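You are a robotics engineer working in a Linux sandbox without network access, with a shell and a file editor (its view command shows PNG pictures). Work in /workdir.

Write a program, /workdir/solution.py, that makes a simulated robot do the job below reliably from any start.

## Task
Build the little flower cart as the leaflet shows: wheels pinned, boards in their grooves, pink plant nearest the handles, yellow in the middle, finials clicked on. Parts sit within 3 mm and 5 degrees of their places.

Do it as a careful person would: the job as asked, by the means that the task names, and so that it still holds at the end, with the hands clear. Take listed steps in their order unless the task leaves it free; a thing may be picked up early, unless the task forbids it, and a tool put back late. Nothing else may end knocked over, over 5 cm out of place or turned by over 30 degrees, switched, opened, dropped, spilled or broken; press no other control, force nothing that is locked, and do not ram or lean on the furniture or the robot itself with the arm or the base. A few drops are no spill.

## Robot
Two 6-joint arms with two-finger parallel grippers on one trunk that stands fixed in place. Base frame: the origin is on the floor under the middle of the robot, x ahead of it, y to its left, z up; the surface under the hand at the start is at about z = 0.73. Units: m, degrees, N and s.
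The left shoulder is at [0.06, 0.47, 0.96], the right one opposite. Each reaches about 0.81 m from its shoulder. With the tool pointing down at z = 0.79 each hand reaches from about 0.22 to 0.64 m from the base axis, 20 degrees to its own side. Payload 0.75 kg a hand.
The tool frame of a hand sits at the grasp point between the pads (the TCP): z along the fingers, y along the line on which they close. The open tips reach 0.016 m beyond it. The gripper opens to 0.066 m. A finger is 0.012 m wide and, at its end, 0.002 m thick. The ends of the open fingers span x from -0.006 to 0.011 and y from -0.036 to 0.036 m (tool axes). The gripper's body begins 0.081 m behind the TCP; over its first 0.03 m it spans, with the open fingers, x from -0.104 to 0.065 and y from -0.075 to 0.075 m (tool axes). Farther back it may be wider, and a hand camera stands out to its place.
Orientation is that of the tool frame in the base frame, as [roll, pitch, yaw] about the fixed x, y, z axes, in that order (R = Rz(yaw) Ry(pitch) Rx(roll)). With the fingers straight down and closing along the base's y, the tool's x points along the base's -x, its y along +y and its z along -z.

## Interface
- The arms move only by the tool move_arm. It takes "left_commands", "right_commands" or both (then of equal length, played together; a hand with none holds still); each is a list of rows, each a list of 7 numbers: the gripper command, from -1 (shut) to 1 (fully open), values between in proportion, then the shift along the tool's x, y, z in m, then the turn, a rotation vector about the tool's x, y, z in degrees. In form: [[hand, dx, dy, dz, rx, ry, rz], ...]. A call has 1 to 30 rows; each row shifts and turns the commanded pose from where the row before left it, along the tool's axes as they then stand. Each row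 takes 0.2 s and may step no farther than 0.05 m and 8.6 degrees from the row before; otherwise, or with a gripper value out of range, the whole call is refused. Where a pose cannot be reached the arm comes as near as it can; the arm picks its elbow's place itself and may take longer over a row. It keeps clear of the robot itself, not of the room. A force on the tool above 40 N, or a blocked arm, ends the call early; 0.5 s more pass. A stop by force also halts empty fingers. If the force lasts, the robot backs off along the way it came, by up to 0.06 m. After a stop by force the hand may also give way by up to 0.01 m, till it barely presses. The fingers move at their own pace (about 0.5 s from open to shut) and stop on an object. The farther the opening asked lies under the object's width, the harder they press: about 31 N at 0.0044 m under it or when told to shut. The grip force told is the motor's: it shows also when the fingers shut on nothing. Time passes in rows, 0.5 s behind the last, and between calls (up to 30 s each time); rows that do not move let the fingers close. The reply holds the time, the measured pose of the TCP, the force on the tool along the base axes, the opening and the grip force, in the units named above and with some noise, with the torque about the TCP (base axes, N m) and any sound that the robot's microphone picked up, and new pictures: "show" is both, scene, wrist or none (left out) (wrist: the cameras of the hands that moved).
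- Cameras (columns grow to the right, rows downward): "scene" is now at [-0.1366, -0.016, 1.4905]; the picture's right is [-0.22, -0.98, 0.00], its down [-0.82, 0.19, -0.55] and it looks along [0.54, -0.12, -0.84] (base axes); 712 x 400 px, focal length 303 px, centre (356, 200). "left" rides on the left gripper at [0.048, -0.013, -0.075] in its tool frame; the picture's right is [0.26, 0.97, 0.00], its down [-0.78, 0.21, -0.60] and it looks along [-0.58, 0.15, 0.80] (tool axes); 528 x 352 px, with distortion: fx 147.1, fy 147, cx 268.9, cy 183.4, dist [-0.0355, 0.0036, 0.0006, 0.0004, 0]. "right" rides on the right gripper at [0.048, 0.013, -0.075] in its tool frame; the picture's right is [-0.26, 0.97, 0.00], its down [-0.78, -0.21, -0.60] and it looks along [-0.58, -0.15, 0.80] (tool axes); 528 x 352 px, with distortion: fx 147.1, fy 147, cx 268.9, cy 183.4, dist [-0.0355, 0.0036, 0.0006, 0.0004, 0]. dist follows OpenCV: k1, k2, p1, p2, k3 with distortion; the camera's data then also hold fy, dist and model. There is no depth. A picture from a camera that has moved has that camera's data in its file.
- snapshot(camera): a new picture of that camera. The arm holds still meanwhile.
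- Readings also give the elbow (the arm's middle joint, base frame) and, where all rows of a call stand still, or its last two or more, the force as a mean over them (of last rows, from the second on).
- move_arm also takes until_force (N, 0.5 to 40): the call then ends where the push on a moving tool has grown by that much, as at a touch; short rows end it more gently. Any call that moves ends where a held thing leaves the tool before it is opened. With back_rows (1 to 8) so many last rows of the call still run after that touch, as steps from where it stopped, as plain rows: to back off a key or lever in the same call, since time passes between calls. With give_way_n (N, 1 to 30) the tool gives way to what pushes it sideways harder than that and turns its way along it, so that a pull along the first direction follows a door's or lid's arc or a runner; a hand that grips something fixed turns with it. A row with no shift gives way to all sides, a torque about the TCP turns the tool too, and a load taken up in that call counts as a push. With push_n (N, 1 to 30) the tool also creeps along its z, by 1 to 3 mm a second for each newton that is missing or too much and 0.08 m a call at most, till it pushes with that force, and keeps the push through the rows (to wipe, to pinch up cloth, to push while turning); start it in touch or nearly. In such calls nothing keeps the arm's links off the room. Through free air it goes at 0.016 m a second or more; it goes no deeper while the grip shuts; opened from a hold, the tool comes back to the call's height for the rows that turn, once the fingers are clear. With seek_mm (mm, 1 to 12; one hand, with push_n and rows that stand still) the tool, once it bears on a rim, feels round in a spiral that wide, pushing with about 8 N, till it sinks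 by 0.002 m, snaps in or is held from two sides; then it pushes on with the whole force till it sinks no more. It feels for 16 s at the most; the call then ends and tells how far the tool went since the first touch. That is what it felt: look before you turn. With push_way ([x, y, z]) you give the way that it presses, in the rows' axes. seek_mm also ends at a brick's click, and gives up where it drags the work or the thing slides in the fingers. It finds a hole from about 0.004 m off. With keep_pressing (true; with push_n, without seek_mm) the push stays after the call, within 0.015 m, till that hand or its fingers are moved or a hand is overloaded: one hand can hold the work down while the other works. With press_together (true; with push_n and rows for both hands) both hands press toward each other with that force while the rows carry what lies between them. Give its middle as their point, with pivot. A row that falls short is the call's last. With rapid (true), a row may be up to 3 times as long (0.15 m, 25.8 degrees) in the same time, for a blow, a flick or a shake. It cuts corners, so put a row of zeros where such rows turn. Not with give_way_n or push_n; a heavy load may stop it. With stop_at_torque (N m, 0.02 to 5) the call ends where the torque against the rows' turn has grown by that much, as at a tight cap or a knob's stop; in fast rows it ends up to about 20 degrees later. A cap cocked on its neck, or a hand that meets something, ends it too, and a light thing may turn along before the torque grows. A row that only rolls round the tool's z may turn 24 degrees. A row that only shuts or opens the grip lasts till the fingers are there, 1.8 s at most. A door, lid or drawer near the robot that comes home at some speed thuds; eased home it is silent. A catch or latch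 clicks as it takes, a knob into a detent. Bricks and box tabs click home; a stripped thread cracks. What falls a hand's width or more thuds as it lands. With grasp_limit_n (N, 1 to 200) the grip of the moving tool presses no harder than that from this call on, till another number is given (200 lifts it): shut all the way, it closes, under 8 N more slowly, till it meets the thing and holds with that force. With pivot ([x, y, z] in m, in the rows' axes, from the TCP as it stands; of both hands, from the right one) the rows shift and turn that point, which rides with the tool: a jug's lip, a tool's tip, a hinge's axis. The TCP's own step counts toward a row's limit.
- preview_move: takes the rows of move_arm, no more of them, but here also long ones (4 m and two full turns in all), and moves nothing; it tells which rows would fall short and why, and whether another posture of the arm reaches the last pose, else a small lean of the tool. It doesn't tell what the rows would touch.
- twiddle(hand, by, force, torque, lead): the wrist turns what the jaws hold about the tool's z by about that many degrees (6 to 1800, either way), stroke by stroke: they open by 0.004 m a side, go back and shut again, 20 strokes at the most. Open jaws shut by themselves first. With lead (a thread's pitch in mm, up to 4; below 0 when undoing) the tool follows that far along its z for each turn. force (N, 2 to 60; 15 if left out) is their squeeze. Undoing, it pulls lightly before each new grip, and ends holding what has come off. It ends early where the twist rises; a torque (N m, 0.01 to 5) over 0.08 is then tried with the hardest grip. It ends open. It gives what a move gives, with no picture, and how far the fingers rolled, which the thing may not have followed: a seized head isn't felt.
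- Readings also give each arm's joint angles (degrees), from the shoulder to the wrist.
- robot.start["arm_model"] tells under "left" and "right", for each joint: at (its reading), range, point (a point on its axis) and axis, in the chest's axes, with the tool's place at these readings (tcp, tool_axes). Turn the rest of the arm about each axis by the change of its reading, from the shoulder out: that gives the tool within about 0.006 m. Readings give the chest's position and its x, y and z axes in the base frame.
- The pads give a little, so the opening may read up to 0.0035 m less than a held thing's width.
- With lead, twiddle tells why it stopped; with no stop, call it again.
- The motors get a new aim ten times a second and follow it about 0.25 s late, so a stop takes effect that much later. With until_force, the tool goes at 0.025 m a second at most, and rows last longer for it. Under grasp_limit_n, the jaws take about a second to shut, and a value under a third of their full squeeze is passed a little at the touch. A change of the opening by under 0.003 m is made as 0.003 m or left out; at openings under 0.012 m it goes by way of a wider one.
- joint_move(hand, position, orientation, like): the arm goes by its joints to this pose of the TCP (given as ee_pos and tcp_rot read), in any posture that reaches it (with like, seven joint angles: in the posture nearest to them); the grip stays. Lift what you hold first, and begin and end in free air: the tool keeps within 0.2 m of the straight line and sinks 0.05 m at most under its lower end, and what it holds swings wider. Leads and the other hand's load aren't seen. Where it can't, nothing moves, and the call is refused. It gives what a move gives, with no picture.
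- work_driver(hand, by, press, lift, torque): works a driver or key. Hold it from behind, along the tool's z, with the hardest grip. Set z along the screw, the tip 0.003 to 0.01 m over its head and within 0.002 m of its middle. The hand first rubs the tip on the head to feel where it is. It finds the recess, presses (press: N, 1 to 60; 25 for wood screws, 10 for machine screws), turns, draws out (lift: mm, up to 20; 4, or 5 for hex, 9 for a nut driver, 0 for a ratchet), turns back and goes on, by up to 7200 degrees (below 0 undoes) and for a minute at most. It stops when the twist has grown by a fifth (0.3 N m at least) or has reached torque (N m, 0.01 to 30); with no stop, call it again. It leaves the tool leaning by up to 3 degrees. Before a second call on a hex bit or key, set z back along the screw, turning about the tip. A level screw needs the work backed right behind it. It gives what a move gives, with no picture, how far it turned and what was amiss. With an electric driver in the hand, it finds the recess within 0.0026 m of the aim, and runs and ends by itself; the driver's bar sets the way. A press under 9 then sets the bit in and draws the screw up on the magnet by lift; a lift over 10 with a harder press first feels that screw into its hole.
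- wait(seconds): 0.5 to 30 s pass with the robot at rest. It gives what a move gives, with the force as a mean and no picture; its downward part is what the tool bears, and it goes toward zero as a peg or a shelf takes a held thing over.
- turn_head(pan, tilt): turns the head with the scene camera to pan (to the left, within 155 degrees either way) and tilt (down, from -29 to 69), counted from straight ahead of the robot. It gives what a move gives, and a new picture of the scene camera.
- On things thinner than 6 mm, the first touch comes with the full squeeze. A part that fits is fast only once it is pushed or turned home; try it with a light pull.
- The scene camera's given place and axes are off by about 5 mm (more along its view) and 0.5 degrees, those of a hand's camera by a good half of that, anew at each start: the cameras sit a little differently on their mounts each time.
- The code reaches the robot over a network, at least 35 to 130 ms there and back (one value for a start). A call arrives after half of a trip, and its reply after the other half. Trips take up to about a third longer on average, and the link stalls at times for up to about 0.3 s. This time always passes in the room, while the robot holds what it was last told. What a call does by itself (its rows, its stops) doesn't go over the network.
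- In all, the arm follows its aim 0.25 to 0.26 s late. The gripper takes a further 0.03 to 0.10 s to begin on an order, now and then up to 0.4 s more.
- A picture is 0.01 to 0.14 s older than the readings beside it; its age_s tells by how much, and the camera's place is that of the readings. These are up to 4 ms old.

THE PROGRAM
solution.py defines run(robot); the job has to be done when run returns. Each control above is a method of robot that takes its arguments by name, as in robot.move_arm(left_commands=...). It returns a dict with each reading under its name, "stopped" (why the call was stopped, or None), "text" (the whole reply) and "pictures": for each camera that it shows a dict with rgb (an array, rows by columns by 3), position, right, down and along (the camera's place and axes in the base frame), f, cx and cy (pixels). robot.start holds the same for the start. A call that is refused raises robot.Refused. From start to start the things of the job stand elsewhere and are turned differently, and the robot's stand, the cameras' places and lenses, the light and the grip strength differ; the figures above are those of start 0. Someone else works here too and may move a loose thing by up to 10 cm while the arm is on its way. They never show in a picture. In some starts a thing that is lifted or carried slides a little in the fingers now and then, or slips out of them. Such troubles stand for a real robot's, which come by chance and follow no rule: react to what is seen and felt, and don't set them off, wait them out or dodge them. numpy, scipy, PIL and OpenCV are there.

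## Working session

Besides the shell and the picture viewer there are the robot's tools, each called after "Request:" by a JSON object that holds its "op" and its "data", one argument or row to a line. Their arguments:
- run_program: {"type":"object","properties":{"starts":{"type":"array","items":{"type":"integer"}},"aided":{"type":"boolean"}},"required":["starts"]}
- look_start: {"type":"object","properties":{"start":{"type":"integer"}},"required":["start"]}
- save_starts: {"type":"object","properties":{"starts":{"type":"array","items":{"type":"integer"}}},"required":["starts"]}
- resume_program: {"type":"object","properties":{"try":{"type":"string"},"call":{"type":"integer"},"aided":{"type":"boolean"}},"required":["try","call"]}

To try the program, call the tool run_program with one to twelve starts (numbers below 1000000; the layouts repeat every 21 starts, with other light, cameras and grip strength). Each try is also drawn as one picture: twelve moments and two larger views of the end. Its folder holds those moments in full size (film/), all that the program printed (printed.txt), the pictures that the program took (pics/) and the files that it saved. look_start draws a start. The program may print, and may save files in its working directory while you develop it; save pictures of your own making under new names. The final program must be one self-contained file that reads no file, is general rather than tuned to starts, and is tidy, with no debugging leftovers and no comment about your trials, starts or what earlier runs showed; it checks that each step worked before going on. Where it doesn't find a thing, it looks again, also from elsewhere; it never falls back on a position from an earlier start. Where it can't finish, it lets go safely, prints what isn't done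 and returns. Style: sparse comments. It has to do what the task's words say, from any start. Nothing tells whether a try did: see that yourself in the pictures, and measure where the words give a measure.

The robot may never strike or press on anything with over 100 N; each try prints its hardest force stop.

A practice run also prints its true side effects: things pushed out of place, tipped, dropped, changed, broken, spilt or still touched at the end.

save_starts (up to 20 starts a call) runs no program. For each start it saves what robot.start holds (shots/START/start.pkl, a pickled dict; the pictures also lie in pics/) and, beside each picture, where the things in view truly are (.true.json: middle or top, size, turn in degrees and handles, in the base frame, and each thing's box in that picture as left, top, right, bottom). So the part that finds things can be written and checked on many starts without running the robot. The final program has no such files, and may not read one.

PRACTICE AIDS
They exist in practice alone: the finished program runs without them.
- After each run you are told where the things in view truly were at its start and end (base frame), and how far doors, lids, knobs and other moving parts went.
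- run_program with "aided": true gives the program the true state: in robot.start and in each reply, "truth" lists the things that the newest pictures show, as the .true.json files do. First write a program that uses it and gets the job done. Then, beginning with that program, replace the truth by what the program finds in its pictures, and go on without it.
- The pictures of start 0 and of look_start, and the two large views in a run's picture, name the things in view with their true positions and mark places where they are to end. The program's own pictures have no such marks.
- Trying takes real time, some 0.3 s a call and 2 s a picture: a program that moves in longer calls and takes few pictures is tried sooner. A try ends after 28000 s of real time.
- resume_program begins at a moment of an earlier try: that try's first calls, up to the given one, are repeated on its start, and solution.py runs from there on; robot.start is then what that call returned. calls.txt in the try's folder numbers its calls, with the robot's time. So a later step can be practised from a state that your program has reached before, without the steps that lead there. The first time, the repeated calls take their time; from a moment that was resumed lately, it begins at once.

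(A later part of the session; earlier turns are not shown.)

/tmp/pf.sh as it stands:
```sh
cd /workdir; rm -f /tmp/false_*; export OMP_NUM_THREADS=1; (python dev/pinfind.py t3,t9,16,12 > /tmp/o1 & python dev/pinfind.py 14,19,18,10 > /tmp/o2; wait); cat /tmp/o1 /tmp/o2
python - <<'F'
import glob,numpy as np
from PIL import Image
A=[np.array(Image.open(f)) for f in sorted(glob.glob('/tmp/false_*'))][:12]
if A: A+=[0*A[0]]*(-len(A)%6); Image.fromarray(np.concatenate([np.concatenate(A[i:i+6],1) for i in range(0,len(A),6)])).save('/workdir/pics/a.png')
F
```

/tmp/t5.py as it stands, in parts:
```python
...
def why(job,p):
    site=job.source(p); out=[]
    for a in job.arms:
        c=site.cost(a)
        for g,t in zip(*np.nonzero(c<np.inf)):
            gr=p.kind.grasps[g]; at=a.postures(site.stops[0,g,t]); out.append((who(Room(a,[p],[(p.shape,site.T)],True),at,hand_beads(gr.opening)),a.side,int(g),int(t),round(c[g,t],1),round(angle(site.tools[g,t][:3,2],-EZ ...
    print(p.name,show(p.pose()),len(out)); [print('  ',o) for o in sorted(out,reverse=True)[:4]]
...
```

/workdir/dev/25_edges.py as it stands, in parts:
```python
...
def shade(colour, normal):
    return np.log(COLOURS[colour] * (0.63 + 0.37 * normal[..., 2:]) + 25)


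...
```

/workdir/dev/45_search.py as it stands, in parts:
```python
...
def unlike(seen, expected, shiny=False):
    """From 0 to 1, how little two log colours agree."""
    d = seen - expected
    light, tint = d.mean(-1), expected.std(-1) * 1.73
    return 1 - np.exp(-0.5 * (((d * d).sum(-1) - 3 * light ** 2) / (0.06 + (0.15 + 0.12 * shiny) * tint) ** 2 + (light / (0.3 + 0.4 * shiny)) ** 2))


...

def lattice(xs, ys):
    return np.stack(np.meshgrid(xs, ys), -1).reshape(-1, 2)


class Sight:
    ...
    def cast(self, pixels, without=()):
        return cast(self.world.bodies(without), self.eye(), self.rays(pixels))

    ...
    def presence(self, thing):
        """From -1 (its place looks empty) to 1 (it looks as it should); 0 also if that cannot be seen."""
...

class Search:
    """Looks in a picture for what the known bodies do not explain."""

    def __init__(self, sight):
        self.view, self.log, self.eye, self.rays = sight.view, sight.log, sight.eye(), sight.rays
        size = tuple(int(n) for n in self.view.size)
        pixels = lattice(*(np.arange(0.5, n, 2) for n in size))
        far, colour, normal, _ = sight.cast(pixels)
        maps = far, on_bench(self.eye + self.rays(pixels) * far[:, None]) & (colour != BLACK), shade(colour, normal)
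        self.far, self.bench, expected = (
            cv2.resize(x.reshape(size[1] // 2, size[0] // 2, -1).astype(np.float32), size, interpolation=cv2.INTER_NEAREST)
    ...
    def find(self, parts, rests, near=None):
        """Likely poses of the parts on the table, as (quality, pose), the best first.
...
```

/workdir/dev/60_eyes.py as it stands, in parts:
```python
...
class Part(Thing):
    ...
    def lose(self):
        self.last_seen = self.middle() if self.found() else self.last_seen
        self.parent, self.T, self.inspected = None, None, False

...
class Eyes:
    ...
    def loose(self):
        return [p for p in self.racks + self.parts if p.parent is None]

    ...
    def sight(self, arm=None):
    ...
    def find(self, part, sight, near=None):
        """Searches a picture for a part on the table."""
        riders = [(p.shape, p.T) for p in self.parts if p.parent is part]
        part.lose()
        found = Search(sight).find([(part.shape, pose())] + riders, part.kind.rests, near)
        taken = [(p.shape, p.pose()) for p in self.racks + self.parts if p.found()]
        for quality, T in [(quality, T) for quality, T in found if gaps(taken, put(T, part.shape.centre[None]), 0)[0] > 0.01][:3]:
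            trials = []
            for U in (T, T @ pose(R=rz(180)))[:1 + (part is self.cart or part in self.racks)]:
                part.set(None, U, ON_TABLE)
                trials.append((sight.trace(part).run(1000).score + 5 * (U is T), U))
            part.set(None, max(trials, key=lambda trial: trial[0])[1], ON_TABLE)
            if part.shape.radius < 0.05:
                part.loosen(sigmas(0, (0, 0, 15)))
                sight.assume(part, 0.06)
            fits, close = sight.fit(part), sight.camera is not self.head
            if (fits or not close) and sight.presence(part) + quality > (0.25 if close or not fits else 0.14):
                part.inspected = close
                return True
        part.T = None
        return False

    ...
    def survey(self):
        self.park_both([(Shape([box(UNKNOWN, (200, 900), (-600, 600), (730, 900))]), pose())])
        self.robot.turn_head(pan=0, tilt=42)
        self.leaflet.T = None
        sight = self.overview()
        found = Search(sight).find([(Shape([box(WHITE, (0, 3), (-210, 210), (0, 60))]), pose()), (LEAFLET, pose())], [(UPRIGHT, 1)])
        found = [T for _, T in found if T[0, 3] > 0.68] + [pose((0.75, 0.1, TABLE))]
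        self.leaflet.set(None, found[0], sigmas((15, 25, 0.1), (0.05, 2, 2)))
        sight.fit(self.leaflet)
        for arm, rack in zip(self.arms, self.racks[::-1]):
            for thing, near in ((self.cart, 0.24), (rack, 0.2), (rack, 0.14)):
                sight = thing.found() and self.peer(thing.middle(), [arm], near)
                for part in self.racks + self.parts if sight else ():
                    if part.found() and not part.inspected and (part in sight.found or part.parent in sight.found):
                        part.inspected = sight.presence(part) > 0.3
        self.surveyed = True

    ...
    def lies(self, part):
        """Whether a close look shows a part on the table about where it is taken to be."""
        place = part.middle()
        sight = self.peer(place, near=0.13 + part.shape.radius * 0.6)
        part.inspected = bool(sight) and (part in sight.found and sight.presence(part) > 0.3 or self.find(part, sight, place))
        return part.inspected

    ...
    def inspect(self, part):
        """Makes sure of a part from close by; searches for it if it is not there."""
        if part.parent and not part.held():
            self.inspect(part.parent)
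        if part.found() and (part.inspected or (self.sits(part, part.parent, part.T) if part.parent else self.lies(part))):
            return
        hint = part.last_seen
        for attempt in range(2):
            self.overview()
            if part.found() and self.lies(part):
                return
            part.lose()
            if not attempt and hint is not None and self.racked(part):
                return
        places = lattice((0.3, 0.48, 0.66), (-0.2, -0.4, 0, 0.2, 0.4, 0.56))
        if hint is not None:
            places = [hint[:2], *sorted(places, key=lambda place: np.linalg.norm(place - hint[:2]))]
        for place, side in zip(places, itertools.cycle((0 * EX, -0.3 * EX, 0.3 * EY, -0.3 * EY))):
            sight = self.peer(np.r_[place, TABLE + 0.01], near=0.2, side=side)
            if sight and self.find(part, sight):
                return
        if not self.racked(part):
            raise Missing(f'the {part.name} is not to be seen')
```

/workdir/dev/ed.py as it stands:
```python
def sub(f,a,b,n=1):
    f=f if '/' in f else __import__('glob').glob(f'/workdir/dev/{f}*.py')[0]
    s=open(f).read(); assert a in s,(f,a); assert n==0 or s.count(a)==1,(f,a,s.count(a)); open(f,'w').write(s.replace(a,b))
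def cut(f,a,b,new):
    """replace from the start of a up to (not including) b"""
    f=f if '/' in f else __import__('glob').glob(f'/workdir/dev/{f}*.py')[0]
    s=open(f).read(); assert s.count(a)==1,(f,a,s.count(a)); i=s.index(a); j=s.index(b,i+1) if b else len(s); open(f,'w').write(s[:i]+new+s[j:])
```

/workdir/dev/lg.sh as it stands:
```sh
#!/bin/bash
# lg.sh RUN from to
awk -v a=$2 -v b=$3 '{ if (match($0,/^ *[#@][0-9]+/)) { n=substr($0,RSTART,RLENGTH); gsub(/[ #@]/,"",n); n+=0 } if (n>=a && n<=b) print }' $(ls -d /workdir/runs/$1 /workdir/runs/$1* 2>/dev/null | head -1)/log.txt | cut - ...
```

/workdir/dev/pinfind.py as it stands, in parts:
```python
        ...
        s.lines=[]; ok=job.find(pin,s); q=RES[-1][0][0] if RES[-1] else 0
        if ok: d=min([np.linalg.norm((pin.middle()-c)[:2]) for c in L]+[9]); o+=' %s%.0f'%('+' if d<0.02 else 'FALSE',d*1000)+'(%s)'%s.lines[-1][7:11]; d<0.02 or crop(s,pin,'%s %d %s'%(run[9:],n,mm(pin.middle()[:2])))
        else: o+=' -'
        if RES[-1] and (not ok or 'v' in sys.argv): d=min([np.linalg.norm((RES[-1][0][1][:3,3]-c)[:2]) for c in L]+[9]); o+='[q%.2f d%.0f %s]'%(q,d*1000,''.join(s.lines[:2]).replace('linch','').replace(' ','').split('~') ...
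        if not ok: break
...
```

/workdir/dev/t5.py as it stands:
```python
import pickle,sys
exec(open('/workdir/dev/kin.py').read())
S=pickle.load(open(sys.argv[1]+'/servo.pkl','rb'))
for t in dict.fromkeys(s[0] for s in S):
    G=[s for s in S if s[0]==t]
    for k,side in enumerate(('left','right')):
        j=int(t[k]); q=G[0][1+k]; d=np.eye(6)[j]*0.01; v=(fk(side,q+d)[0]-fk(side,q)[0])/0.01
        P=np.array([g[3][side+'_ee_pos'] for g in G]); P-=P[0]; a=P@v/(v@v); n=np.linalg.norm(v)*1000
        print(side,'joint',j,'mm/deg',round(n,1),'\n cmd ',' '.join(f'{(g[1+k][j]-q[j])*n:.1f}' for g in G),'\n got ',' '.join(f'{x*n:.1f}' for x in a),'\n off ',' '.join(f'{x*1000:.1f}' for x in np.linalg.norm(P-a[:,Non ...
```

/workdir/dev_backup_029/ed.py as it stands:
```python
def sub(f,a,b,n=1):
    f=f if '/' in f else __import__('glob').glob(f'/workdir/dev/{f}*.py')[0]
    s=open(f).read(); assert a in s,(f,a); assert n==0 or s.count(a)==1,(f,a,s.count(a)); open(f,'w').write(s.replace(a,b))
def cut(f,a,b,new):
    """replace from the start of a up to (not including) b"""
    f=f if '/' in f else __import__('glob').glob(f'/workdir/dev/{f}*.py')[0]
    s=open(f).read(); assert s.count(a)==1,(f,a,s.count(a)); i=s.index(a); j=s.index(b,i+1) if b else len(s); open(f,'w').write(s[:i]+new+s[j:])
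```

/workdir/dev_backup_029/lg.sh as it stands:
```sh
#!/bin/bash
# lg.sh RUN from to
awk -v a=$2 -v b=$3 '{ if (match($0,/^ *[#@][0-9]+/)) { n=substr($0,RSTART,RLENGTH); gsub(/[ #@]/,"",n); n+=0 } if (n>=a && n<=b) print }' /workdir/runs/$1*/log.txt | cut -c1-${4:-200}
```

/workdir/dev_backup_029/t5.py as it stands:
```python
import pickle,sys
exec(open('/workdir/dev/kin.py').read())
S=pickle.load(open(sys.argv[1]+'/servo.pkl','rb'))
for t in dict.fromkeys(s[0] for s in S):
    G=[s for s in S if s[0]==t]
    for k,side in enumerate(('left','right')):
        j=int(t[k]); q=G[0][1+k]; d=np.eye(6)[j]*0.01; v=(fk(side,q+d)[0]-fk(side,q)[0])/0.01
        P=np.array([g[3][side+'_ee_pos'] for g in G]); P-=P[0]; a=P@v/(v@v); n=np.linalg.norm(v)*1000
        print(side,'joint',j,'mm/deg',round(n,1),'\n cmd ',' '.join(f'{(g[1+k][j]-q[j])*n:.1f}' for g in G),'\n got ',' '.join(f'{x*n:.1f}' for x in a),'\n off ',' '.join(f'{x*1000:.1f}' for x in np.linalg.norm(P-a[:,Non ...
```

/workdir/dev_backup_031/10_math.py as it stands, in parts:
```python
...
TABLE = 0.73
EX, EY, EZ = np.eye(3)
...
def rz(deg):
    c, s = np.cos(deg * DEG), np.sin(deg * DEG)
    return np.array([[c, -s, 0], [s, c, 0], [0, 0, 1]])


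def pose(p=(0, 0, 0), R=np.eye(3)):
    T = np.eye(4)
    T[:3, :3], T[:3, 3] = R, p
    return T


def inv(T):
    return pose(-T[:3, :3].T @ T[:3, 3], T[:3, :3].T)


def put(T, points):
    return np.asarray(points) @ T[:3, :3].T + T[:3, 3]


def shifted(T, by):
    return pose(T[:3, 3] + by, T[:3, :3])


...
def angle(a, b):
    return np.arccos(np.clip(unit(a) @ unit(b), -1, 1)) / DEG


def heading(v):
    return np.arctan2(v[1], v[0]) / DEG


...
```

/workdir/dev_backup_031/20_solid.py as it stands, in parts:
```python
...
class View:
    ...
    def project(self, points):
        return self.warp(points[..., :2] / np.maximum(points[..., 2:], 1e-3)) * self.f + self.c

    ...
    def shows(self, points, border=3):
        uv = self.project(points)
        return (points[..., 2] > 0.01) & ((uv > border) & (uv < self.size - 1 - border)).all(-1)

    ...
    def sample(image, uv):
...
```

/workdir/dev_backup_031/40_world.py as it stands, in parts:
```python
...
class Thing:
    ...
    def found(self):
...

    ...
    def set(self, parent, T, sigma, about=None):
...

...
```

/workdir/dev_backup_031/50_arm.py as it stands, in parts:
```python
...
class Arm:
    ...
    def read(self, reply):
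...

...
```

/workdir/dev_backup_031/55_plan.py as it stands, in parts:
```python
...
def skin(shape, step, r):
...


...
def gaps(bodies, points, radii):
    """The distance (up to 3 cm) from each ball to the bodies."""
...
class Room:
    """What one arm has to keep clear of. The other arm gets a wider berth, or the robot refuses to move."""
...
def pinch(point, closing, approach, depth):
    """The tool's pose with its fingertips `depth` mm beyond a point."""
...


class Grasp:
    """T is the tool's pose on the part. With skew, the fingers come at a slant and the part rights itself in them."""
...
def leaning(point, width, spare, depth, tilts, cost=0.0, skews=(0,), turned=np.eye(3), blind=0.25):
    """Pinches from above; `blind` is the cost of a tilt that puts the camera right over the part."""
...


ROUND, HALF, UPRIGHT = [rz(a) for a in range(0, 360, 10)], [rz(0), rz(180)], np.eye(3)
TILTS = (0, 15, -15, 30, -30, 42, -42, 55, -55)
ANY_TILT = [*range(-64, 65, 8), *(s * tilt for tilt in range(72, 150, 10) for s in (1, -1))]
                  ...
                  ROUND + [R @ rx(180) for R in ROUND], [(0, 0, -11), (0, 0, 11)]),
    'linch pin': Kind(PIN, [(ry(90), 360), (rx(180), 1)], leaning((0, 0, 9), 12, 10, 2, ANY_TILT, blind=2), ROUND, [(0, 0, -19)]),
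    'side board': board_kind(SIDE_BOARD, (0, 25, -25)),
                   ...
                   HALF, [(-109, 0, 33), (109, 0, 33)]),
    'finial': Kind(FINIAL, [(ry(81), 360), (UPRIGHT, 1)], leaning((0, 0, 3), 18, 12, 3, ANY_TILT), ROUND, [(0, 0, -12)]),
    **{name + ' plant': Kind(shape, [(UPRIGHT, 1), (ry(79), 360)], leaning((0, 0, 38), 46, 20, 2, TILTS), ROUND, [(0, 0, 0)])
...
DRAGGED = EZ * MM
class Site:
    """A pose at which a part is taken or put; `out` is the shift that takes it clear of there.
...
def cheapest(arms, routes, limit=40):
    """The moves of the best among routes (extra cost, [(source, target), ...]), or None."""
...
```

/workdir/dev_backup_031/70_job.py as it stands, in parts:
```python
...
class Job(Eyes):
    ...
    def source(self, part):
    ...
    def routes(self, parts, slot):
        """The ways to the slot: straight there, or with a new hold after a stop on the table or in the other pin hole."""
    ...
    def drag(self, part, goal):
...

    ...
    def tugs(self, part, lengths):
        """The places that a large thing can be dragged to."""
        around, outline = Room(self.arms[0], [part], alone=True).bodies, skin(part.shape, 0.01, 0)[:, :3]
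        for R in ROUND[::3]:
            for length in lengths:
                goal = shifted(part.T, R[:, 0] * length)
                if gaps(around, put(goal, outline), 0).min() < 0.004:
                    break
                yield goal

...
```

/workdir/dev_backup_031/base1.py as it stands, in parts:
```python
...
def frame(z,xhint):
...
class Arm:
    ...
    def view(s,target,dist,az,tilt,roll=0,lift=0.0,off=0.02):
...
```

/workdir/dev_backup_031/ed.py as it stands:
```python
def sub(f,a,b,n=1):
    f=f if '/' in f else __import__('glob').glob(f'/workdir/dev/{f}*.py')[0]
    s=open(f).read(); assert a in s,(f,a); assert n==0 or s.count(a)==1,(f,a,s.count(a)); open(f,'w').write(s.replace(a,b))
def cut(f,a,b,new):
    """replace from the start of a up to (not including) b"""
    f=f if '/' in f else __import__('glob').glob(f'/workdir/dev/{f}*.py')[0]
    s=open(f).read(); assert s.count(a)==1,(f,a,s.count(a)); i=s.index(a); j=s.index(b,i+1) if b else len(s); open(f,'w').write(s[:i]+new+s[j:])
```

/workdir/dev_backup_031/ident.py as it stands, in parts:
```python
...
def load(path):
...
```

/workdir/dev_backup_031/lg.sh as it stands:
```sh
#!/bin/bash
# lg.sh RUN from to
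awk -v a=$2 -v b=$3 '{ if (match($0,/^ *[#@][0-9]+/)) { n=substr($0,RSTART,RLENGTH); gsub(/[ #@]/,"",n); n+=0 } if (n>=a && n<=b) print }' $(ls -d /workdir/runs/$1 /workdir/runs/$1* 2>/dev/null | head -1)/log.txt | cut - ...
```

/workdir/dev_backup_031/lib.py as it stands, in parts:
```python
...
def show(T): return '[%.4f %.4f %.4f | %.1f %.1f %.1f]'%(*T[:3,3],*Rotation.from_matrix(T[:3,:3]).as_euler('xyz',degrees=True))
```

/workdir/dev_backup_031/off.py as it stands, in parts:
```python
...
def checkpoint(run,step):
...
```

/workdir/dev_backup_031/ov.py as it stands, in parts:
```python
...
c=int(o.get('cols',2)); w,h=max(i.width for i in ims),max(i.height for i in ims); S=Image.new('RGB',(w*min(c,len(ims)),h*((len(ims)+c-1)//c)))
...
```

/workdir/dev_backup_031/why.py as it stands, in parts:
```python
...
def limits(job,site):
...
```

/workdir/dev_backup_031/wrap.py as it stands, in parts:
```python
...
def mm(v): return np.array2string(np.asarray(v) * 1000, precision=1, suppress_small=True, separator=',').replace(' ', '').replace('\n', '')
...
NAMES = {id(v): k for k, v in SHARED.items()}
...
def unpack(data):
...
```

View /workdir/pics/a.png

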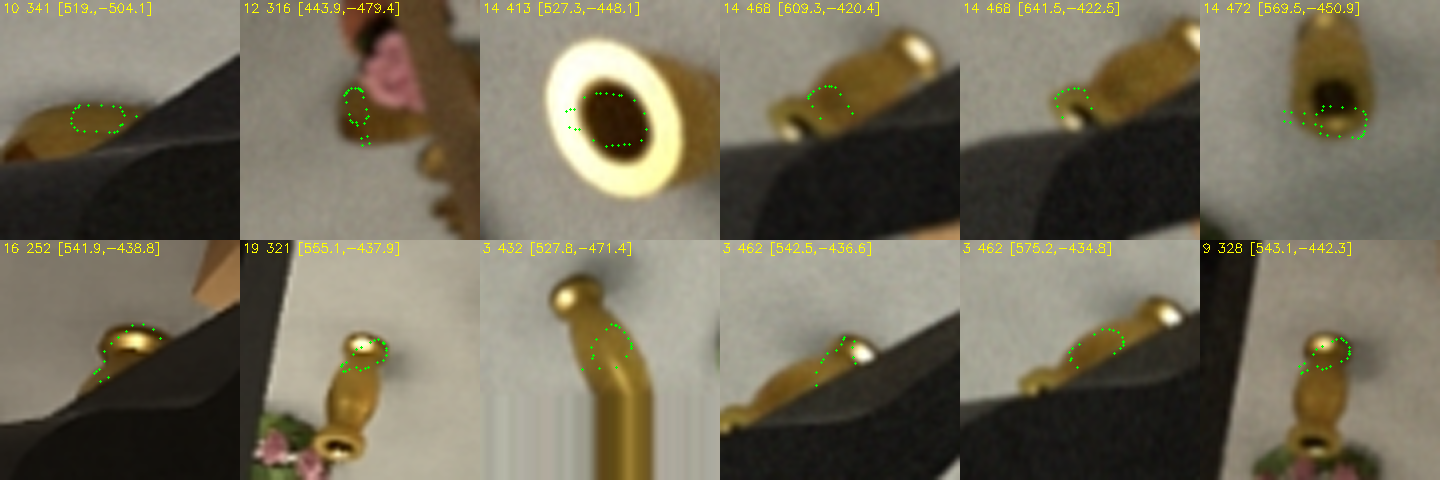

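```bash
cd /workdir && python - <<'E'
exec(open('/workdir/dev/ed.py').read())
sub('45','''

class Search:''','''
    def stands_out(self, thing):
        """Whether a small thing is clear of the robot's fingers in the picture, with no more of its colour around it."""
        middle = put(inv(self.camera.pose()) @ thing.pose(), thing.shape.centre)
        ring = middle + ROUND_ABOUT @ frame(middle)[:, :2].T * (thing.shape.radius + 0.004)
        pixels = self.view.project(ring)
        _, colour, normal, _ = self.cast(pixels, [thing])
        hidden, seen, own = (colour == BLACK) | ~self.view.shows(ring), self.view.sample(self.log, pixels), thing.shape.colour[0]
        alike = unlike(seen, shade(own, 0.6 * EZ), own == BRASS) < unlike(seen, shade(colour, normal)) - 0.2
        return hidden.mean() < 0.25 and (alike & ~hidden).mean() < 0.1


class Search:''')
sub('45','''def lattice(xs, ys):''','''ROUND_ABOUT = np.array([rz(a)[:2, 0] for a in range(0, 360, 6)])


def lattice(xs, ys):''')
sub('60','''            if (fits or not close) and sight.presence(part) + quality > (0.25 if close or not fits else 0.14):
                part.inspected = close
                return True
''','''            if part.shape.radius < 0.03 and not sight.stands_out(part):
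                continue
            if (fits or not close) and sight.presence(part) + quality > (0.25 if close or not fits else 0.14):
                part.inspected = close
                return True
''')
s=open('dev/pinfind.py').read()
s=s.replace("+'(%s)'%s.lines[-1][7:11]","")
s=s.replace("if RES[-1] and (not ok or 'v' in sys.argv):","if RES[-1] and not ok and pin is pins[0]:")
open('dev/pinfind.py','w').write(s)
E
bash /tmp/pf.sh
```

```text
start3 True 407<18,8> +7 +20 | 408<18,8> +7 +19
start3 False 414<20,13> +6 +6 | 418<8,21> +6 - | 423<17,0> +7 - | 428<16,25> +7 +6 | 432<16,25> +7 +7 | 438<18,0> +7 - | 448<20,14> +6 - | 452<8,21> +6 - | 457<17,0> +7 - | 462<21,7> +7 - | 466<20,21> +7 - | 471<10,29> +7 - | 477<1,30> +7 -
start9 False 302<0,21> +3 - | 311<13,0> +3 - | 320<13,0> +3 - | 328<11,0> -[q0.36 d4 0.58/13] | 332<0,18> +4 - | 337<15,0> +3 - | 361<0,8> -[q0.40 d7 0.43/7] | 369<24,0> +4 - | 377<8,15> +3 - | 399<12,0> -[q0.50 d2 0.60/14] | 403<0,18> +4 - | 408<15,0> +3 - | 432<0,8> -[q0.41 d7 !0.60/6]
start16 True 228<5> - | 237<9> +14 -
start16 False 243<16> +3 -
start14 True 377<7,0> +2 - | 386<7,12> +3 +3
start14 False 382<0,19> +1 - | 392<1,7> -[q0.16 d6 !0.34/6] | 396<22,0> +2 - | 400<0,15> +2 - | 405<19,0> -[q0.22 d282 ] | 421<0,8> +2 - | 429<0,17> +2 - | 437<24,27> +3 - | 445<8,20> +2 - | 455<1,7> -[q0.20 d5 0.59/6] | 459<22,0> +2 - | 463<0,16> +3 - | 468<19,0> -[q0.16 d270 ] | 484<0,8> +3 - | 492<0,17> +2 - | 500<24,27> +3 - | 509<29,22> +2 +2 | 514<32,22> +2 +2
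start19 True 306<9,0> +5 - | 315<6,17> +2 -
start19 False 311<29,15> +9 +6 | 321<18,0> +10 - | 325<7,24> +7 - | 329<23,19> +8 +6 | 339<18,0> +9 - | 343<7,24> +7 - | 347<18,0> -[q0.45 d7 0.88/18] | 353<0,33> +6 - | 357<0,40> +6 -
```

```bash
cd /workdir && python - <<'E'
exec(open('/workdir/dev/ed.py').read())
sub('45','''    def stands_out(self, thing):
        """Whether a small thing is clear of the robot's fingers in the picture, with no more of its colour around it."""''','''    def around(self, thing):
        """The shares of a ring round a small thing that are hidden, and that show more of its colour."""''')
sub('45',"        return hidden.mean() < 0.25 and (alike & ~hidden).mean() < 0.1","        return hidden.mean(), (alike & ~hidden).mean()")
sub('60','''            if part.shape.radius < 0.03 and not sight.stands_out(part):
                continue
            if (fits or not close) and sight.presence(part) + quality > (0.25 if close or not fits else 0.14):
                part.inspected = close
''','''            hidden, alike = sight.around(part) if part.shape.radius < 0.03 else (0, 0)
            if alike < 0.1 and (fits or not close) and sight.presence(part) + quality > (0.25 if close or not fits else 0.14):
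                part.inspected = close and hidden < 0.2
''')
sub('60','''            if sight and self.find(part, sight):
                return
''','''            if sight and self.find(part, sight) and (part.inspected or self.lies(part)):
                return
            part.lose()
''')
E
bash /tmp/pf.sh | tr '|' '\n' | grep -c "+"; cat /tmp/o1 /tmp/o2 | tr '|' '\n' | grep -E "FALSE|\[" | tr '\n' ' '; cat /tmp/t5.py | head -20; python dev/sm.py 031_start10 031_start16 031_start5 | cut -c1-330
```

```text
55
 462<21,7> FALSE166 FALSE159   361<0,8> -[q0.40 d7 0.43/7]   432<0,8> -[q0.41 d7 !0.60/6]  252<0> FALSE259 -  392<1,7> -[q0.16 d6 !0.34/6]   405<19,0> -[q0.22 d282 ]   468<19,0> -[q0.16 d270 ]  exec(open('/workdir/dev/off.py').read())
import warnings; warnings.simplefilter('ignore')
def who(room,q,balls):
    _,pl,T=chain(room.arm.shoulder,q); P=np.r_[put(T,balls[:,:3]),np.linspace(pl[2],pl[3],8)]; r=np.r_[balls[:,3],np.full(8,.05)]
    g=[(gaps([b],P,r).min(),NAMES.get(id(b[0]),'?'),gaps([b],P,r).argmin()) for b in room.bodies]+[((P[:,2]-r).min()-TABLE,'table',(P[:,2]-r).argmin())]; g.sort()
    a,n,i=g[0]; return round(a*1000,1),n,mm(balls[i,:3]) if i<len(balls) else 'fore'
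def why(job,p):
    site=job.source(p); out=[]
    for a in job.arms:
        c=site.cost(a)
        for g,t in zip(*np.nonzero(c<np.inf)):
            gr=p.kind.grasps[g]; at=a.postures(site.stops[0,g,t]); out.append((who(Room(a,[p],[(p.shape,site.T)],True),at,hand_beads(gr.opening)),a.side,int(g),int(t),round(c[g,t],1),round(angle(site.tools[g,t][:3,2],-EZ))))
    print(p.name,show(p.pose()),len(out)); [print('  ',o) for o in sorted(out,reverse=True)[:4]]
job=from_truth(5); job.canopy.T=None; why(job,job.parts[5])
for s,far in ((9,(663,-218)),(16,(693,-229))):
    job=from_truth(s); print(show(job.racks[0].T))
    for p in job.parts:
        if p.name=='wheel': p.T=None
    why(job,[p for p in job.parts if p.name=='linch pin' and p.parent is None and p.T[0,3]>0.6][0])
031_start10  |0@0 |1@42 pink:r0.0
   TRU@47 cart chassis [510.,79.,777.] -97.0 :: fini:l0.1 chas:l1.1
   REC@133 the chassis is not where it was :: chas:l0.4 |2@191 whee:r0.2... |3@256 whee:r1.0w... |4@335 linc:r0.6w.. |5@415 linc:r3.6w.. |6@521 tail:l0.7w.... |7@643 side:l0.2w.... |8@762 side:l0.3w.... |9@880 pink:r0.5w.. |10@952 yell:r0.0-.. |11@1005 purp:r0.0w.. |12@1077 pole:r0.8w.. |13@1164 pole:r0.0w.. |14@1240
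   REC@1241 no hand can get at the canopy :: * * * * * * * * * * END14@1289
031_start16  |0@0 |1@37 chas:r0.2 |2@75 whee:r0.2w... |3@151 whee:r0.2w... |4@227?? linc:r0.4w.. |5@314
   REC@315 no hand can get at the linch pin :: * * * * * * * * * * END5@363
031_start5  |0@0 |1@39 pink:l0.0 purp:r1.2 chas:l0.1 |2@183 whee:r1.7... |3@244 whee:r5.8
   REC@263 missed the wheel :: whee:r6.2 *
   TRU@302 cart wheel [695.,-115.,782.] -105.0 ::
   REC@317 no hand can get at the wheel :: * * * * * * * * END3@356
```

```bash
cd /workdir && cat > dev/w.py <<'E'
exec(open('/workdir/dev/why.py').read().split("if __name__")[0])
def state(run,step):
    job=checkpoint(run,step); global LOGF; LOGF=io.StringIO(); return job
def things(job): print('; '.join('%s %s'%(p.name,'(%.0f %.0f|%.0f)'%(*p.pose()[:2,3]*1000,heading(p.pose()[:3,0]))) for p in job.loose()+[job.leaflet] if p.found()))
def pcost(job,part,limit=40):
    s=job.source(part); m=cheapest(job.arms,[(0,[(s,s)])],limit); return m and (round(m[0].cost/2,1),m[0].arm.side[0],int(m[0].g),round(angle(s.tools[m[0].g,m[0].picks[0]][:3,2],-EZ)))
E
cat > /tmp/q1.py <<'E'
exec(open('/workdir/dev/w.py').read())
job=state('031_start16',5); things(job)
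p=[p for p in job.parts if p.name=='linch pin' and p.parent is None][0]; why(job,p); print(pcost(job,p))
for o in job.parts+job.racks+[job.leaflet]:
    if o.found() and o is not p and np.linalg.norm(o.pose()[:2,3]-p.middle()[:2])<0.35:
        k,o.T=o.T,None; print('without',o.name,pcost(job,p)); o.T=k
r=job.racks[0]
for g in job.tugs(r,(0.028,0.04)):
    k,r.T=r.T,g; c=pcost(job,p); r.T=k; m=cheapest(job.arms,job.drag(r,g)); print(mm((g-k)[:2,3]),c,m and round(m[0].cost,1),end='; ')
job=state('031_start10',14); print(); things(job); p=job.canopy; why(job,p); limits(job,job.source(p))
s=Site(p,p.pose(),DRAGGED,True); limits(job,s); print(cheapest(job.arms,[(0,[(s,s)])]))
E
OMP_NUM_THREADS=1 python /tmp/q1.py
```

```text
wheel rack (563 -273|-81); board rack (478 367|-88); canopy (656 208|91); chassis (350 2|-90); pink plant (393 -446|-1); yellow plant (448 -319|-0); purple plant (311 -280|-0); finial (477 114|-75); finial (571 169|180); linch pin (693 -226|116); leaflet (752 -13|2)
linch pin [692.6 -226.0 736.0 | 2.0 90.0 115.7] 27
   ((np.float64(-3.1), 'table', '[8.4,12.7,16.]'), 'right', 22, 33, np.float64(0.9), 30)
   ((np.float64(-3.1), 'table', '[-1.6,-12.7,16.]'), 'right', 21, 15, np.float64(0.8), 30)
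   ((np.float64(-3.5), 'table', '[8.4,-12.7,16.]'), 'right', 19, 15, np.float64(1.0), 31)
   ((np.float64(-3.5), 'table', '[-1.6,12.7,16.]'), 'right', 20, 33, np.float64(0.9), 31)
None
without yellow plant None
without wheel None
without pole None
without pole None
without wheel rack None
without leaflet None
[28.,0.] None 0.4; [40.,0.] None 0.7; [24.2,14.] None 0.4; [34.6,20.] None 0.9; [14.,24.2] None 0.3; [20.,34.6] None 0.5; [0.,28.] None 0.3; [0.,40.] None 0.3; [-14.,24.2] None 0.3; [-20.,34.6] None 0.3; [-24.2,14.] None 0.3; [-34.6,20.] None 0.3; [-28.,0.] None 0.3; [-40.,0.] None 0.3; [-24.2,-14.] None 0.3; [-34.6,-20.] None 0.3; [-14.,-24.2] None 0.3; [-20.,-34.6] None 0.3; [0.,-28.] None 0.3; [0.,-40.] None 0.3; [14.,-24.2] None 0.3; [20.,-34.6] None 0.3; [24.2,-14.] None 0.3; [34.6,-20.] None 0.4; 
wheel rack (621 -272|-104); board rack (544 305|-86); canopy (720 189|90); chassis (350 2|-89); finial (318 238|-40); finial (491 483|-86); leaflet (790 -22|10)
canopy [720.1 189.0 730.0 | -0.0 -0.0 90.2] 0
   L -4.9 left 324 1 [-9.0, 62.0, 49.0, -34.0, 41.0, 94.0] [0.44, -0.45, -0.78]
   L -4.7 left 299 0 [-9.0, 62.0, 50.0, -35.0, 41.0, -85.0] [0.44, -0.45, -0.78]
   L -4.2 left 291 0 [-13.0, 62.0, 45.0, -10.0, 45.0, -102.0] [0.44, -0.23, -0.87]
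   L -4.9 left 324 1 [-9.0, 62.0, 49.0, -34.0, 41.0, 94.0] [0.44, -0.45, -0.78]
   L -4.7 left 299 0 [-9.0, 62.0, 50.0, -35.0, 41.0, -85.0] [0.44, -0.45, -0.78]
   L -4.2 left 291 0 [-13.0, 62.0, 45.0, -10.0, 45.0, -102.0] [0.44, -0.23, -0.87]
[<__main__.Move object at 0x7fc2f2c9a030>]
```

```bash
cd /workdir && python - <<'E'
exec(open('/workdir/dev/ed.py').read())
sub('55',"""leaning((0, 0, 9), 12, 10, 2, ANY_TILT, blind=2), ROUND, [(0, 0, -19)]),""","""leaning((0, 0, 9), 12, 10, 2, ANY_TILT, blind=2) + [end_on(-18.5, 16.5)],
                      ROUND, [(0, 0, -19)]),""")
sub('55',"""leaning((0, 0, 3), 18, 12, 3, ANY_TILT), ROUND""","""leaning((0, 0, 3), 18, 12, 3, ANY_TILT) + [end_on(-12, 12)], ROUND""")
sub('55','''ROUND, HALF, UPRIGHT = [''','''def end_on(low, high):
    """A pinch on the two ends of a small round part, good only for moving it about on the table."""
    return Grasp(pinch((0, 0, (low + high) / 2), EZ, -EX, 2), high - low, 12, 5)


ROUND, HALF, UPRIGHT = [''')
E
cat > /tmp/q1.py <<'E'
exec(open('/workdir/dev/w.py').read())
job=state('031_start16',5); p=[p for p in job.parts if p.name=='linch pin' and p.parent is None][0]; print(pcost(job,p))
m=cheapest(job.arms,job.routes([p],job.slots[3])); print([(x.arm.side,round(x.cost,1),x.g) for x in m])
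job=state('031_start10',14); r=job.canopy
for g in job.tugs(r,(0.02,0.04,0.06,0.08,0.11,0.14)):
    k,r.T=r.T,g; c=pcost(job,r); r.T=k; m=cheapest(job.arms,job.drag(r,g))
    if c: print(mm((g-k)[:2,3]),c,m and round(m[0].cost,1),end='; ')
print([mm((g-r.T)[:2,3]) for g in job.tugs(r,(0.02,))])
around=Room(job.arms[0],[r],alone=True).bodies; print([(NAMES.get(id(b[0])),mm(gaps([b],put(r.T,skin(r.shape,0.01,0)[:,:3]),0).min())) for b in around if gaps([b],put(r.T,skin(r.shape,0.01,0)[:,:3]),0).min()<0.029], show(job.leaflet.T))
E
OMP_NUM_THREADS=1 python /tmp/q1.py
```

```text
(np.float64(4.3), 'r', 33, 30)
[('right', np.float64(7.0), np.int64(33)), ('right', np.float64(4.5), np.int64(1))]
[]
[('LEAFLET', '-1.5')] [789.6 -21.9 730.0 | -0.0 -0.2 10.2]
```

```bash
cd /workdir && cat > /tmp/q1.py <<'E'
exec(open('/workdir/dev/w.py').read())
for d in sorted(glob.glob('runs/03[01]*')):
    job=unpack(pickle.load(open(d+'/ck01.pkl','rb'))[2]); T=pickle.load(open(d+'/truth.pkl','rb'))
    t=[t for n,tr in T for t in tr if 'leaflet' in t['name']][:6]; t={(tuple(x.get('centre',())),x.get('yaw'),tuple(x.get('size',()))) for x in t}
    print(d[5:],show(job.leaflet.T),[x[:2] for x in t if x[0][1]>-0.3])
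print(t)
E
OMP_NUM_THREADS=1 python /tmp/q1.py
```

```text
030_start11 [737.9 -7.5 730.0 | -0.0 -0.4 3.4] [((0.423, 0.791, 0.863), 180.0)]
030_start13 [740.9 -7.0 730.0 | -0.0 0.0 -1.5] [((0.423, 0.791, 0.863), 180.0), ((0.829, -0.005, 0.863), -90.0)]
030_start2 [740.6 -54.6 730.0 | 0.0 0.0 12.1] [((0.423, 0.791, 0.863), 180.0), ((0.835, -0.034, 0.863), -91.0)]
030_start22 [748.5 -35.5 730.0 | -0.0 -0.6 2.2] [((0.422, 0.791, 0.863), -180.0), ((0.833, -0.021, 0.863), -91.0)]
030_start27 [760.5 -5.2 730.0 | -0.0 -0.9 1.3] [((0.422, 0.791, 0.863), -180.0)]
030_start7 [754.3 32.0 730.0 | -0.0 -1.0 1.4] [((0.831, 0.03, 0.863), -90.0), ((0.422, 0.841, 0.863), -180.0)]
031_start10 [789.7 -22.4 730.0 | -0.0 -0.2 10.2] [((0.473, 0.791, 0.863), -180.0), ((0.884, -0.005, 0.863), -89.0)]
031_start12 [735.8 -32.9 730.0 | 0.0 0.0 -4.4] [((0.817, -0.04, 0.863), -94.0), ((0.423, 0.841, 0.863), 180.0)]
031_start14 [745.7 -7.4 730.0 | 0.0 -0.4 0.3] [((0.829, -0.005, 0.863), -90.0)]
031_start16 [753.0 -15.8 730.0 | -0.0 -0.6 1.9] [((0.423, 0.791, 0.863), 180.0), ((0.833, -0.01, 0.863), -89.0)]
031_start18 [743.6 -31.3 730.0 | -0.0 -0.7 0.8] [((0.423, 0.791, 0.863), 180.0), ((0.828, -0.031, 0.863), -93.0)]
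031_start19 [742.3 -1.5 730.0 | -0.1 0.3 0.1] [((0.423, 0.791, 0.863), 180.0)]
031_start3 [743.7 0.8 730.0 | 0.0 -0.4 -0.3] [((0.423, 0.791, 0.863), 180.0), ((0.829, -0.005, 0.863), -90.0)]
031_start5 [749.6 97.8 730.0 | -0.0 -0.7 -0.5] [((0.829, 0.095, 0.863), -90.0)]
031_start8 [806.6 23.1 730.0 | 0.0 -0.7 0.5] [((0.473, 0.841, 0.863), 180.0), ((0.888, 0.026, 0.863), -90.0)]
031_start9 [748.8 72.3 730.0 | -0.0 -0.0 0.8] [((0.423, 0.791, 0.863), 180.0)]
{((0.423, 0.791, 0.863), 180.0, (0.42, 0.193, 0.265))}
```

```bash
cd /workdir && python - <<'E'
exec(open('/workdir/dev/ed.py').read())
sub('60',"""        found = [T for _, T in found if T[0, 3] > 0.68] + [pose((0.75, 0.1, TABLE))]
        self.leaflet.set(None, found[0], sigmas""","""        found = [T[:3, 3] for _, T in found if T[0, 3] > 0.68] + [(0.75, 0, TABLE)]
        self.leaflet.set(None, pose(found[0]), sigmas""")
sub('70',"""        for R in ROUND[::3]:
            for length in lengths:
                goal = shifted(part.T, R[:, 0] * length)
                if gaps(around, put(goal, outline), 0).min() < 0.004:
""","""        least = min(gaps(around, put(part.T, outline), 0).min(), 0.004)
        for R in ROUND[::3]:
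            for length in lengths:
                goal = shifted(part.T, R[:, 0] * length)
                if gaps(around, put(goal, outline), 0).min() < least:
""")
E
cat > /tmp/q1.py <<'E'
exec(open('/workdir/dev/w.py').read())
job=state('031_start10',14); r=job.canopy
for g in job.tugs(r,(0.02,0.04,0.06,0.08,0.11,0.14)):
    k,r.T=r.T,g; c=pcost(job,r); r.T=k; m=cheapest(job.arms,job.drag(r,g))
    if c: print(mm((g-k)[:2,3]),c[0],m and round(m[0].cost,1),end='; ')
E
OMP_NUM_THREADS=1 python /tmp/q1.py; dev/lg.sh 031_start5 244 317 210 | grep -v find | head -24;  python dev/ov.py 031_start5 $(dev/lg.sh 031_start5 250 262 | grep -o "@[0-9]*" | tr -d @ | head -2) scale=0.7
```

```text
[0.,80.] 4.8 4.9; [0.,110.] 4.1 4.9; [0.,140.] 3.6 4.9; [-10.,17.3] 4.8 4.8; [-20.,34.6] 3.8 4.8; [-30.,52.] 2.4 4.8; [-40.,69.3] 1.6 4.9; [-17.3,10.] 4.4 4.8; [-34.6,20.] 2.5 4.8; [-52.,30.] 1.5 4.9; [-20.,0.] 4.4 4.8; [-40.,0.] 2.5 4.8; [-17.3,-10.] 4.7 4.8; [-34.6,-20.] 3.9 4.8; [-52.,-30.] 2.3 4.8; [-30.,-52.] 4.7 4.8; [-40.,-69.3] 4.5 4.8;   @244 right: f0.90 wheelR 0.93/109~0.2 boardR 0.96/39~0.3 chassi 0.86/356~0.2 wheel 0.72/54~0.1 wheel 0.52/44~0.3 side 0.80/8~0.3 side 0.78/13~0.3 tail 0.79/10~0.3 ; (wheel 0.57)
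#244 348s RELEASED wheel [[0.1,-0.4,0.],[-0.1,-0.4,0.1]] [40.0 61.8 39.0 | 89.4 -80.0 0.2]
#244 348s STEP 3 cpu 28
  @245 scene: (wheel 0.68) (board 0.76) (canopy 0.81) (chassi 0.63) (pink 0.66) (yellow 0.50) (purple 0.46) (finial 0.45) (finial 0.41)
#245 348s TAKE wheel right cost 5.8 g12 skew 0 [667.4 -113.4 781.9 | 90.5 0.0 -98.5] tilt 37 35
  @250 right: f0.97 wheelR 0.94/156~0.5 canopy 0.96/143~0.8 wheel 0.65/127~1.0 pole 0.99/47~0.2 ; (wheel 0.80)
#257 363s gap 17.0
  @254 right: f0.95 wheelR 0.93/163~0.2 canopy 0.97/157~0.6 wheel 0.66/133~0.5 pole 0.97/53~0.3 ; (wheel 0.81)
#263 368s RECOVER missed the wheel
  @270 scene: (wheel 0.70) (board 0.76) (canopy 0.80) (chassi 0.64) (pink 0.65) (yellow 0.51) (purple 0.56) (finial 0.44) (finial 0.39)
  @271 scene: (wheel 0.70) (board 0.76) (canopy 0.80) (chassi 0.64) (pink 0.66) (yellow 0.52) (purple 0.56) (finial 0.46) (finial 0.40)
  @276 right: f0.98 wheelR 0.58/77~3.8 boardR 1.00/46~0.9 canopy 0.96/163~1.2 chassi 0.77/69~1.8 pink 0.89/19~0.8 wheel 0.51/105~4.8 side 0.90/10~1.1 side 0.61/12~0.9 tail 0.77/10~0.8 ; (wheel 0.74)
#276 398s SITS wheel True
#276 398s TAKE wheel right cost 6.2 g10 skew 0 [670.5 -112.1 782.2 | -87.0 80.0 83.3] tilt 44 44
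  @281 right: f0.97 wheelR 0.90/143~0.8 canopy 0.95/126~0.4 pole 0.95/20~1.3 wheel 0.68/145~1.6 pole 0.99/45~0.8 ; (wheel 0.74)
#289 413s gap 0.0
  @286 right: f0.95 wheelR 0.85/179~0.6 canopy 0.97/75~0.3 wheel 0.68/148~0.7 pole 0.96/38~0.5 ; (wheel 0.76)
#295 418s RECOVER missed the wheel
#302 434s TRUTH cart wheel [695.,-115.,782.] -105.0
  @302 scene: (wheel 0.40) (board 0.76) (canopy 0.79) (chassi 0.64) (pink 0.66) (yellow 0.51) (purple 0.56) (finial 0.44) (finial 0.39)
  @303 scene: (wheel 0.40) (board 0.76) (canopy 0.79) (chassi 0.64) (pink 0.65) (yellow 0.51) (purple 0.56) (finial 0.45) (finial 0.39)
  @308 right: f0.95 {no 0.58>0.58} !wheelR 0.04/74~0.6 boardR 0.99/47~0.6 canopy 0.96/162~0.7 chassi 0.69/65~0.9 pink 0.93/18~0.8 !wheel 0.02/98~0.5 side 0.94/10~0.7 side 0.77/13~0.5 tail 0.73/10~0.5 ; {no 0.02
#308 448s SITS wheel False
  @312 scene: (wheel 0.41) (board 0.76) (canopy 0.79) (chassi 0.64) (pink 0.65) (yellow 0.51) (purple 0.57) (finial 0.45) (finial 0.40) wheel 0.89/25~2.6 ; (wheel 0.51)
```

View /workdir/pics/a.png

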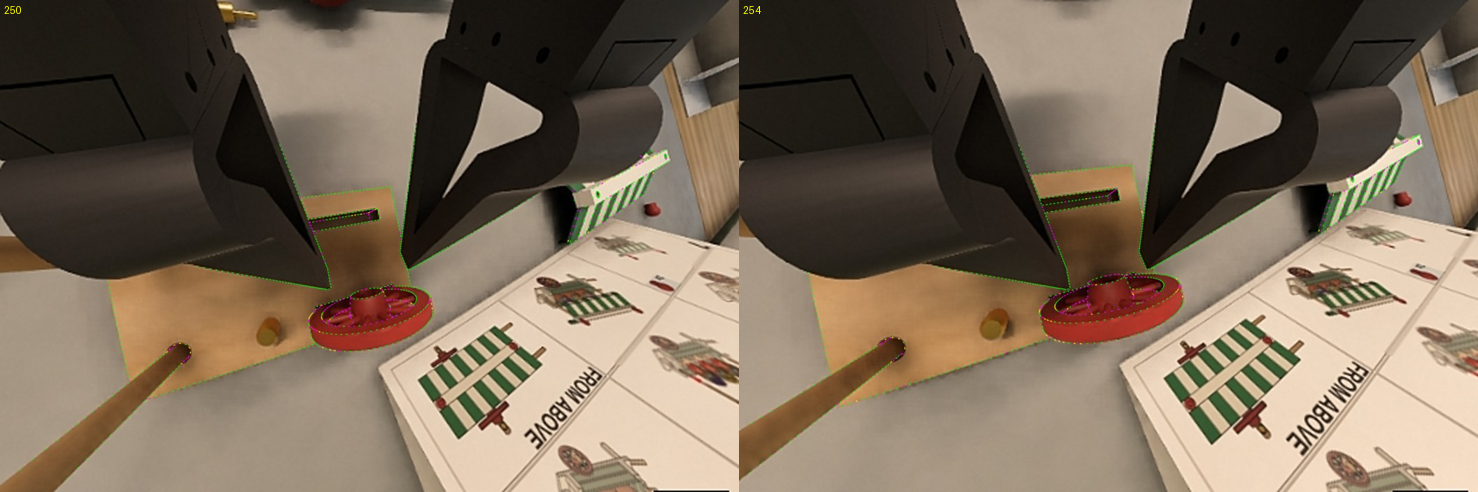

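```bash
cd /workdir && for f in runs/0[23]*/log.txt; do grep -H -B4 "left the tool" $f | grep -E "TAKE|gap|left the tool" | sed 's#runs/##; s#/log.txt##' | cut -c1-110 | tail -8; done | head -30; grep -A6 "left the tool" runs/031_start3/log.txt | grep -E "TRUTH|find|SOUND" | cut -c1-120
```

```text
028_start1:#1497 1890s STOP stopped (right hand): the held thing left the tool; the commanded pose is now the 
028_start1:#1497 1890s RECOVER right arm: stopped (right hand): the held thing left the tool; the commanded po
028_start1:#1499 1891s STOP stopped (left hand): the held thing left the tool; the commanded pose is now the m
028_start1:#1499 1891s RECOVER left arm: stopped (left hand): the held thing left the tool; the commanded pose
030_start13-#130 204s TAKE chassis left cost 0.7 g2 skew 0 [503.6 3.2 730.0 | 0.0 0.0 -93.1] tilt 15 15
030_start13-#145 224s gap 18.1
030_start13:#150 228s STOP stopped (left hand): the held thing left the tool; the commanded pose is now the me
030_start13:#150 228s RECOVER left arm: stopped (left hand): the held thing left the tool; the commanded pose 
031_start12:#1688 2174s STOP stopped (left hand): the held thing left the tool; the commanded pose is now the 
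031_start3-#1451 1898s TAKE canopy left cost 0.5 g14 skew 0 [583.3 263.5 730.0 | -0.0 -0.0 76.6] tilt 15 15
031_start3-#1471 1932s gap 17.0
031_start3:#1476 1937s STOP stopped in row 1 (left hand): the held thing left the tool; the commanded pose is 
031_start3:#1476 1937s RECOVER left arm: stopped in row 1 (left hand): the held thing left the tool; the comma
031_start3-#1490 1966s TAKE canopy left cost 0.5 g14 skew 0 [584.5 264.1 730.0 | 0.0 -0.0 76.7] tilt 15 15
031_start3-#1505 1984s gap 17.0
031_start3:#1512 1991s STOP stopped in row 1 (left hand): the held thing left the tool; the commanded pose is 
031_start3:#1512 1991s RECOVER left arm: stopped in row 1 (left hand): the held thing left the tool; the comma
#310 419s SOUND ['heard: thud']
#318 433s TRUTH cart wheel [288.,-228.,767.] 72.0
#318 433s find wheel [282.3 -226.3 766.9 | 90.0 0.0 73.2]
#1484 1952s find canopy [584.4 264.0 730.0 | -0.0 -0.0 76.6]
#1520 2007s find canopy [585.1 265.2 730.0 | -0.0 -0.0 77.4]
```

```bash
cd /workdir && dev/lg.sh 031_start3 215 322 130 | grep -v "^  @"; sed -n '305,313p;1470,1478p' runs/031_start3/calls.txt | cut -c1-90; dev/lg.sh 031_start3 1521 1550 130 | grep -v "^  @" | head -4
```

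```text
#217 312s TRUTH cart wheel [690.,-74.,782.] -96.0
#219 313s measure [[-1.2,8.8,0.8],[-1.3,8.8,0.1]] doubt 0.95
#223 316s measure [[0.6,2.3,-1.9],[0.6,2.3,-1.8]] doubt 0.86
#230 322s touch [[-0.4,-3.6,1.3],[-0.5,-3.6,1.2]] 
#237 328s touch [[-0.,-24.6,0.8],[-0.1,-24.6,0.7]] 
#243 333s touch [[-0.1,-41.6,0.6],[-0.1,-41.6,0.6]] 
#252 340s RELEASED wheel [[0.2,-0.9,0.],[0.,-0.9,-0.1]] [40.1 61.3 39.0 | 92.0 -80.0 -2.4]
#252 340s STEP 3 cpu 29
#253 340s TAKE wheel right cost 8.4 g8 skew 0 [682.9 -69.4 781.9 | 90.5 0.0 -95.2] tilt 58 53
#267 359s gap 20.6
#292 393s TAKE wheel right cost 0.0 g0 skew 0 [263.9 -334.7 766.9 | 90.0 80.0 60.3] tilt 0 0
#305 410s gap 7.2
#310 419s STOP stopped in row 19 (right hand): the held thing left the tool; the commanded pose is now the measured one
#310 419s SOUND ['heard: thud']
#310 419s RECOVER right arm: stopped in row 19 (right hand): the held thing left the tool; the commanded pose is now the measured 
#318 433s TRUTH cart wheel [288.,-228.,767.] 72.0
#318 433s find wheel [282.3 -226.3 766.9 | 90.0 0.0 73.2]
305 410.2 s move_arm
306 411.1 s joint_move
307 412.0 s joint_move
308 412.8 s joint_move
309 413.7 s joint_move
310 418.7 s move_arm
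311 420.3 s wait
312 421.9 s wait
313 422.8 s joint_move
1470 1930.9 s joint_move
1471 1931.9 s move_arm
1472 1932.8 s joint_move
1473 1933.7 s joint_move
1474 1934.5 s joint_move
1475 1935.3 s joint_move
1476 1936.6 s move_arm
1477 1938.3 s wait
1478 1939.9 s wait
#1526 2021s TAKE canopy left cost 0.4 g14 skew 0 [585.3 265.4 730.0 | 0.0 -0.0 77.5] tilt 15 15
#1541 2038s gap 17.0
```

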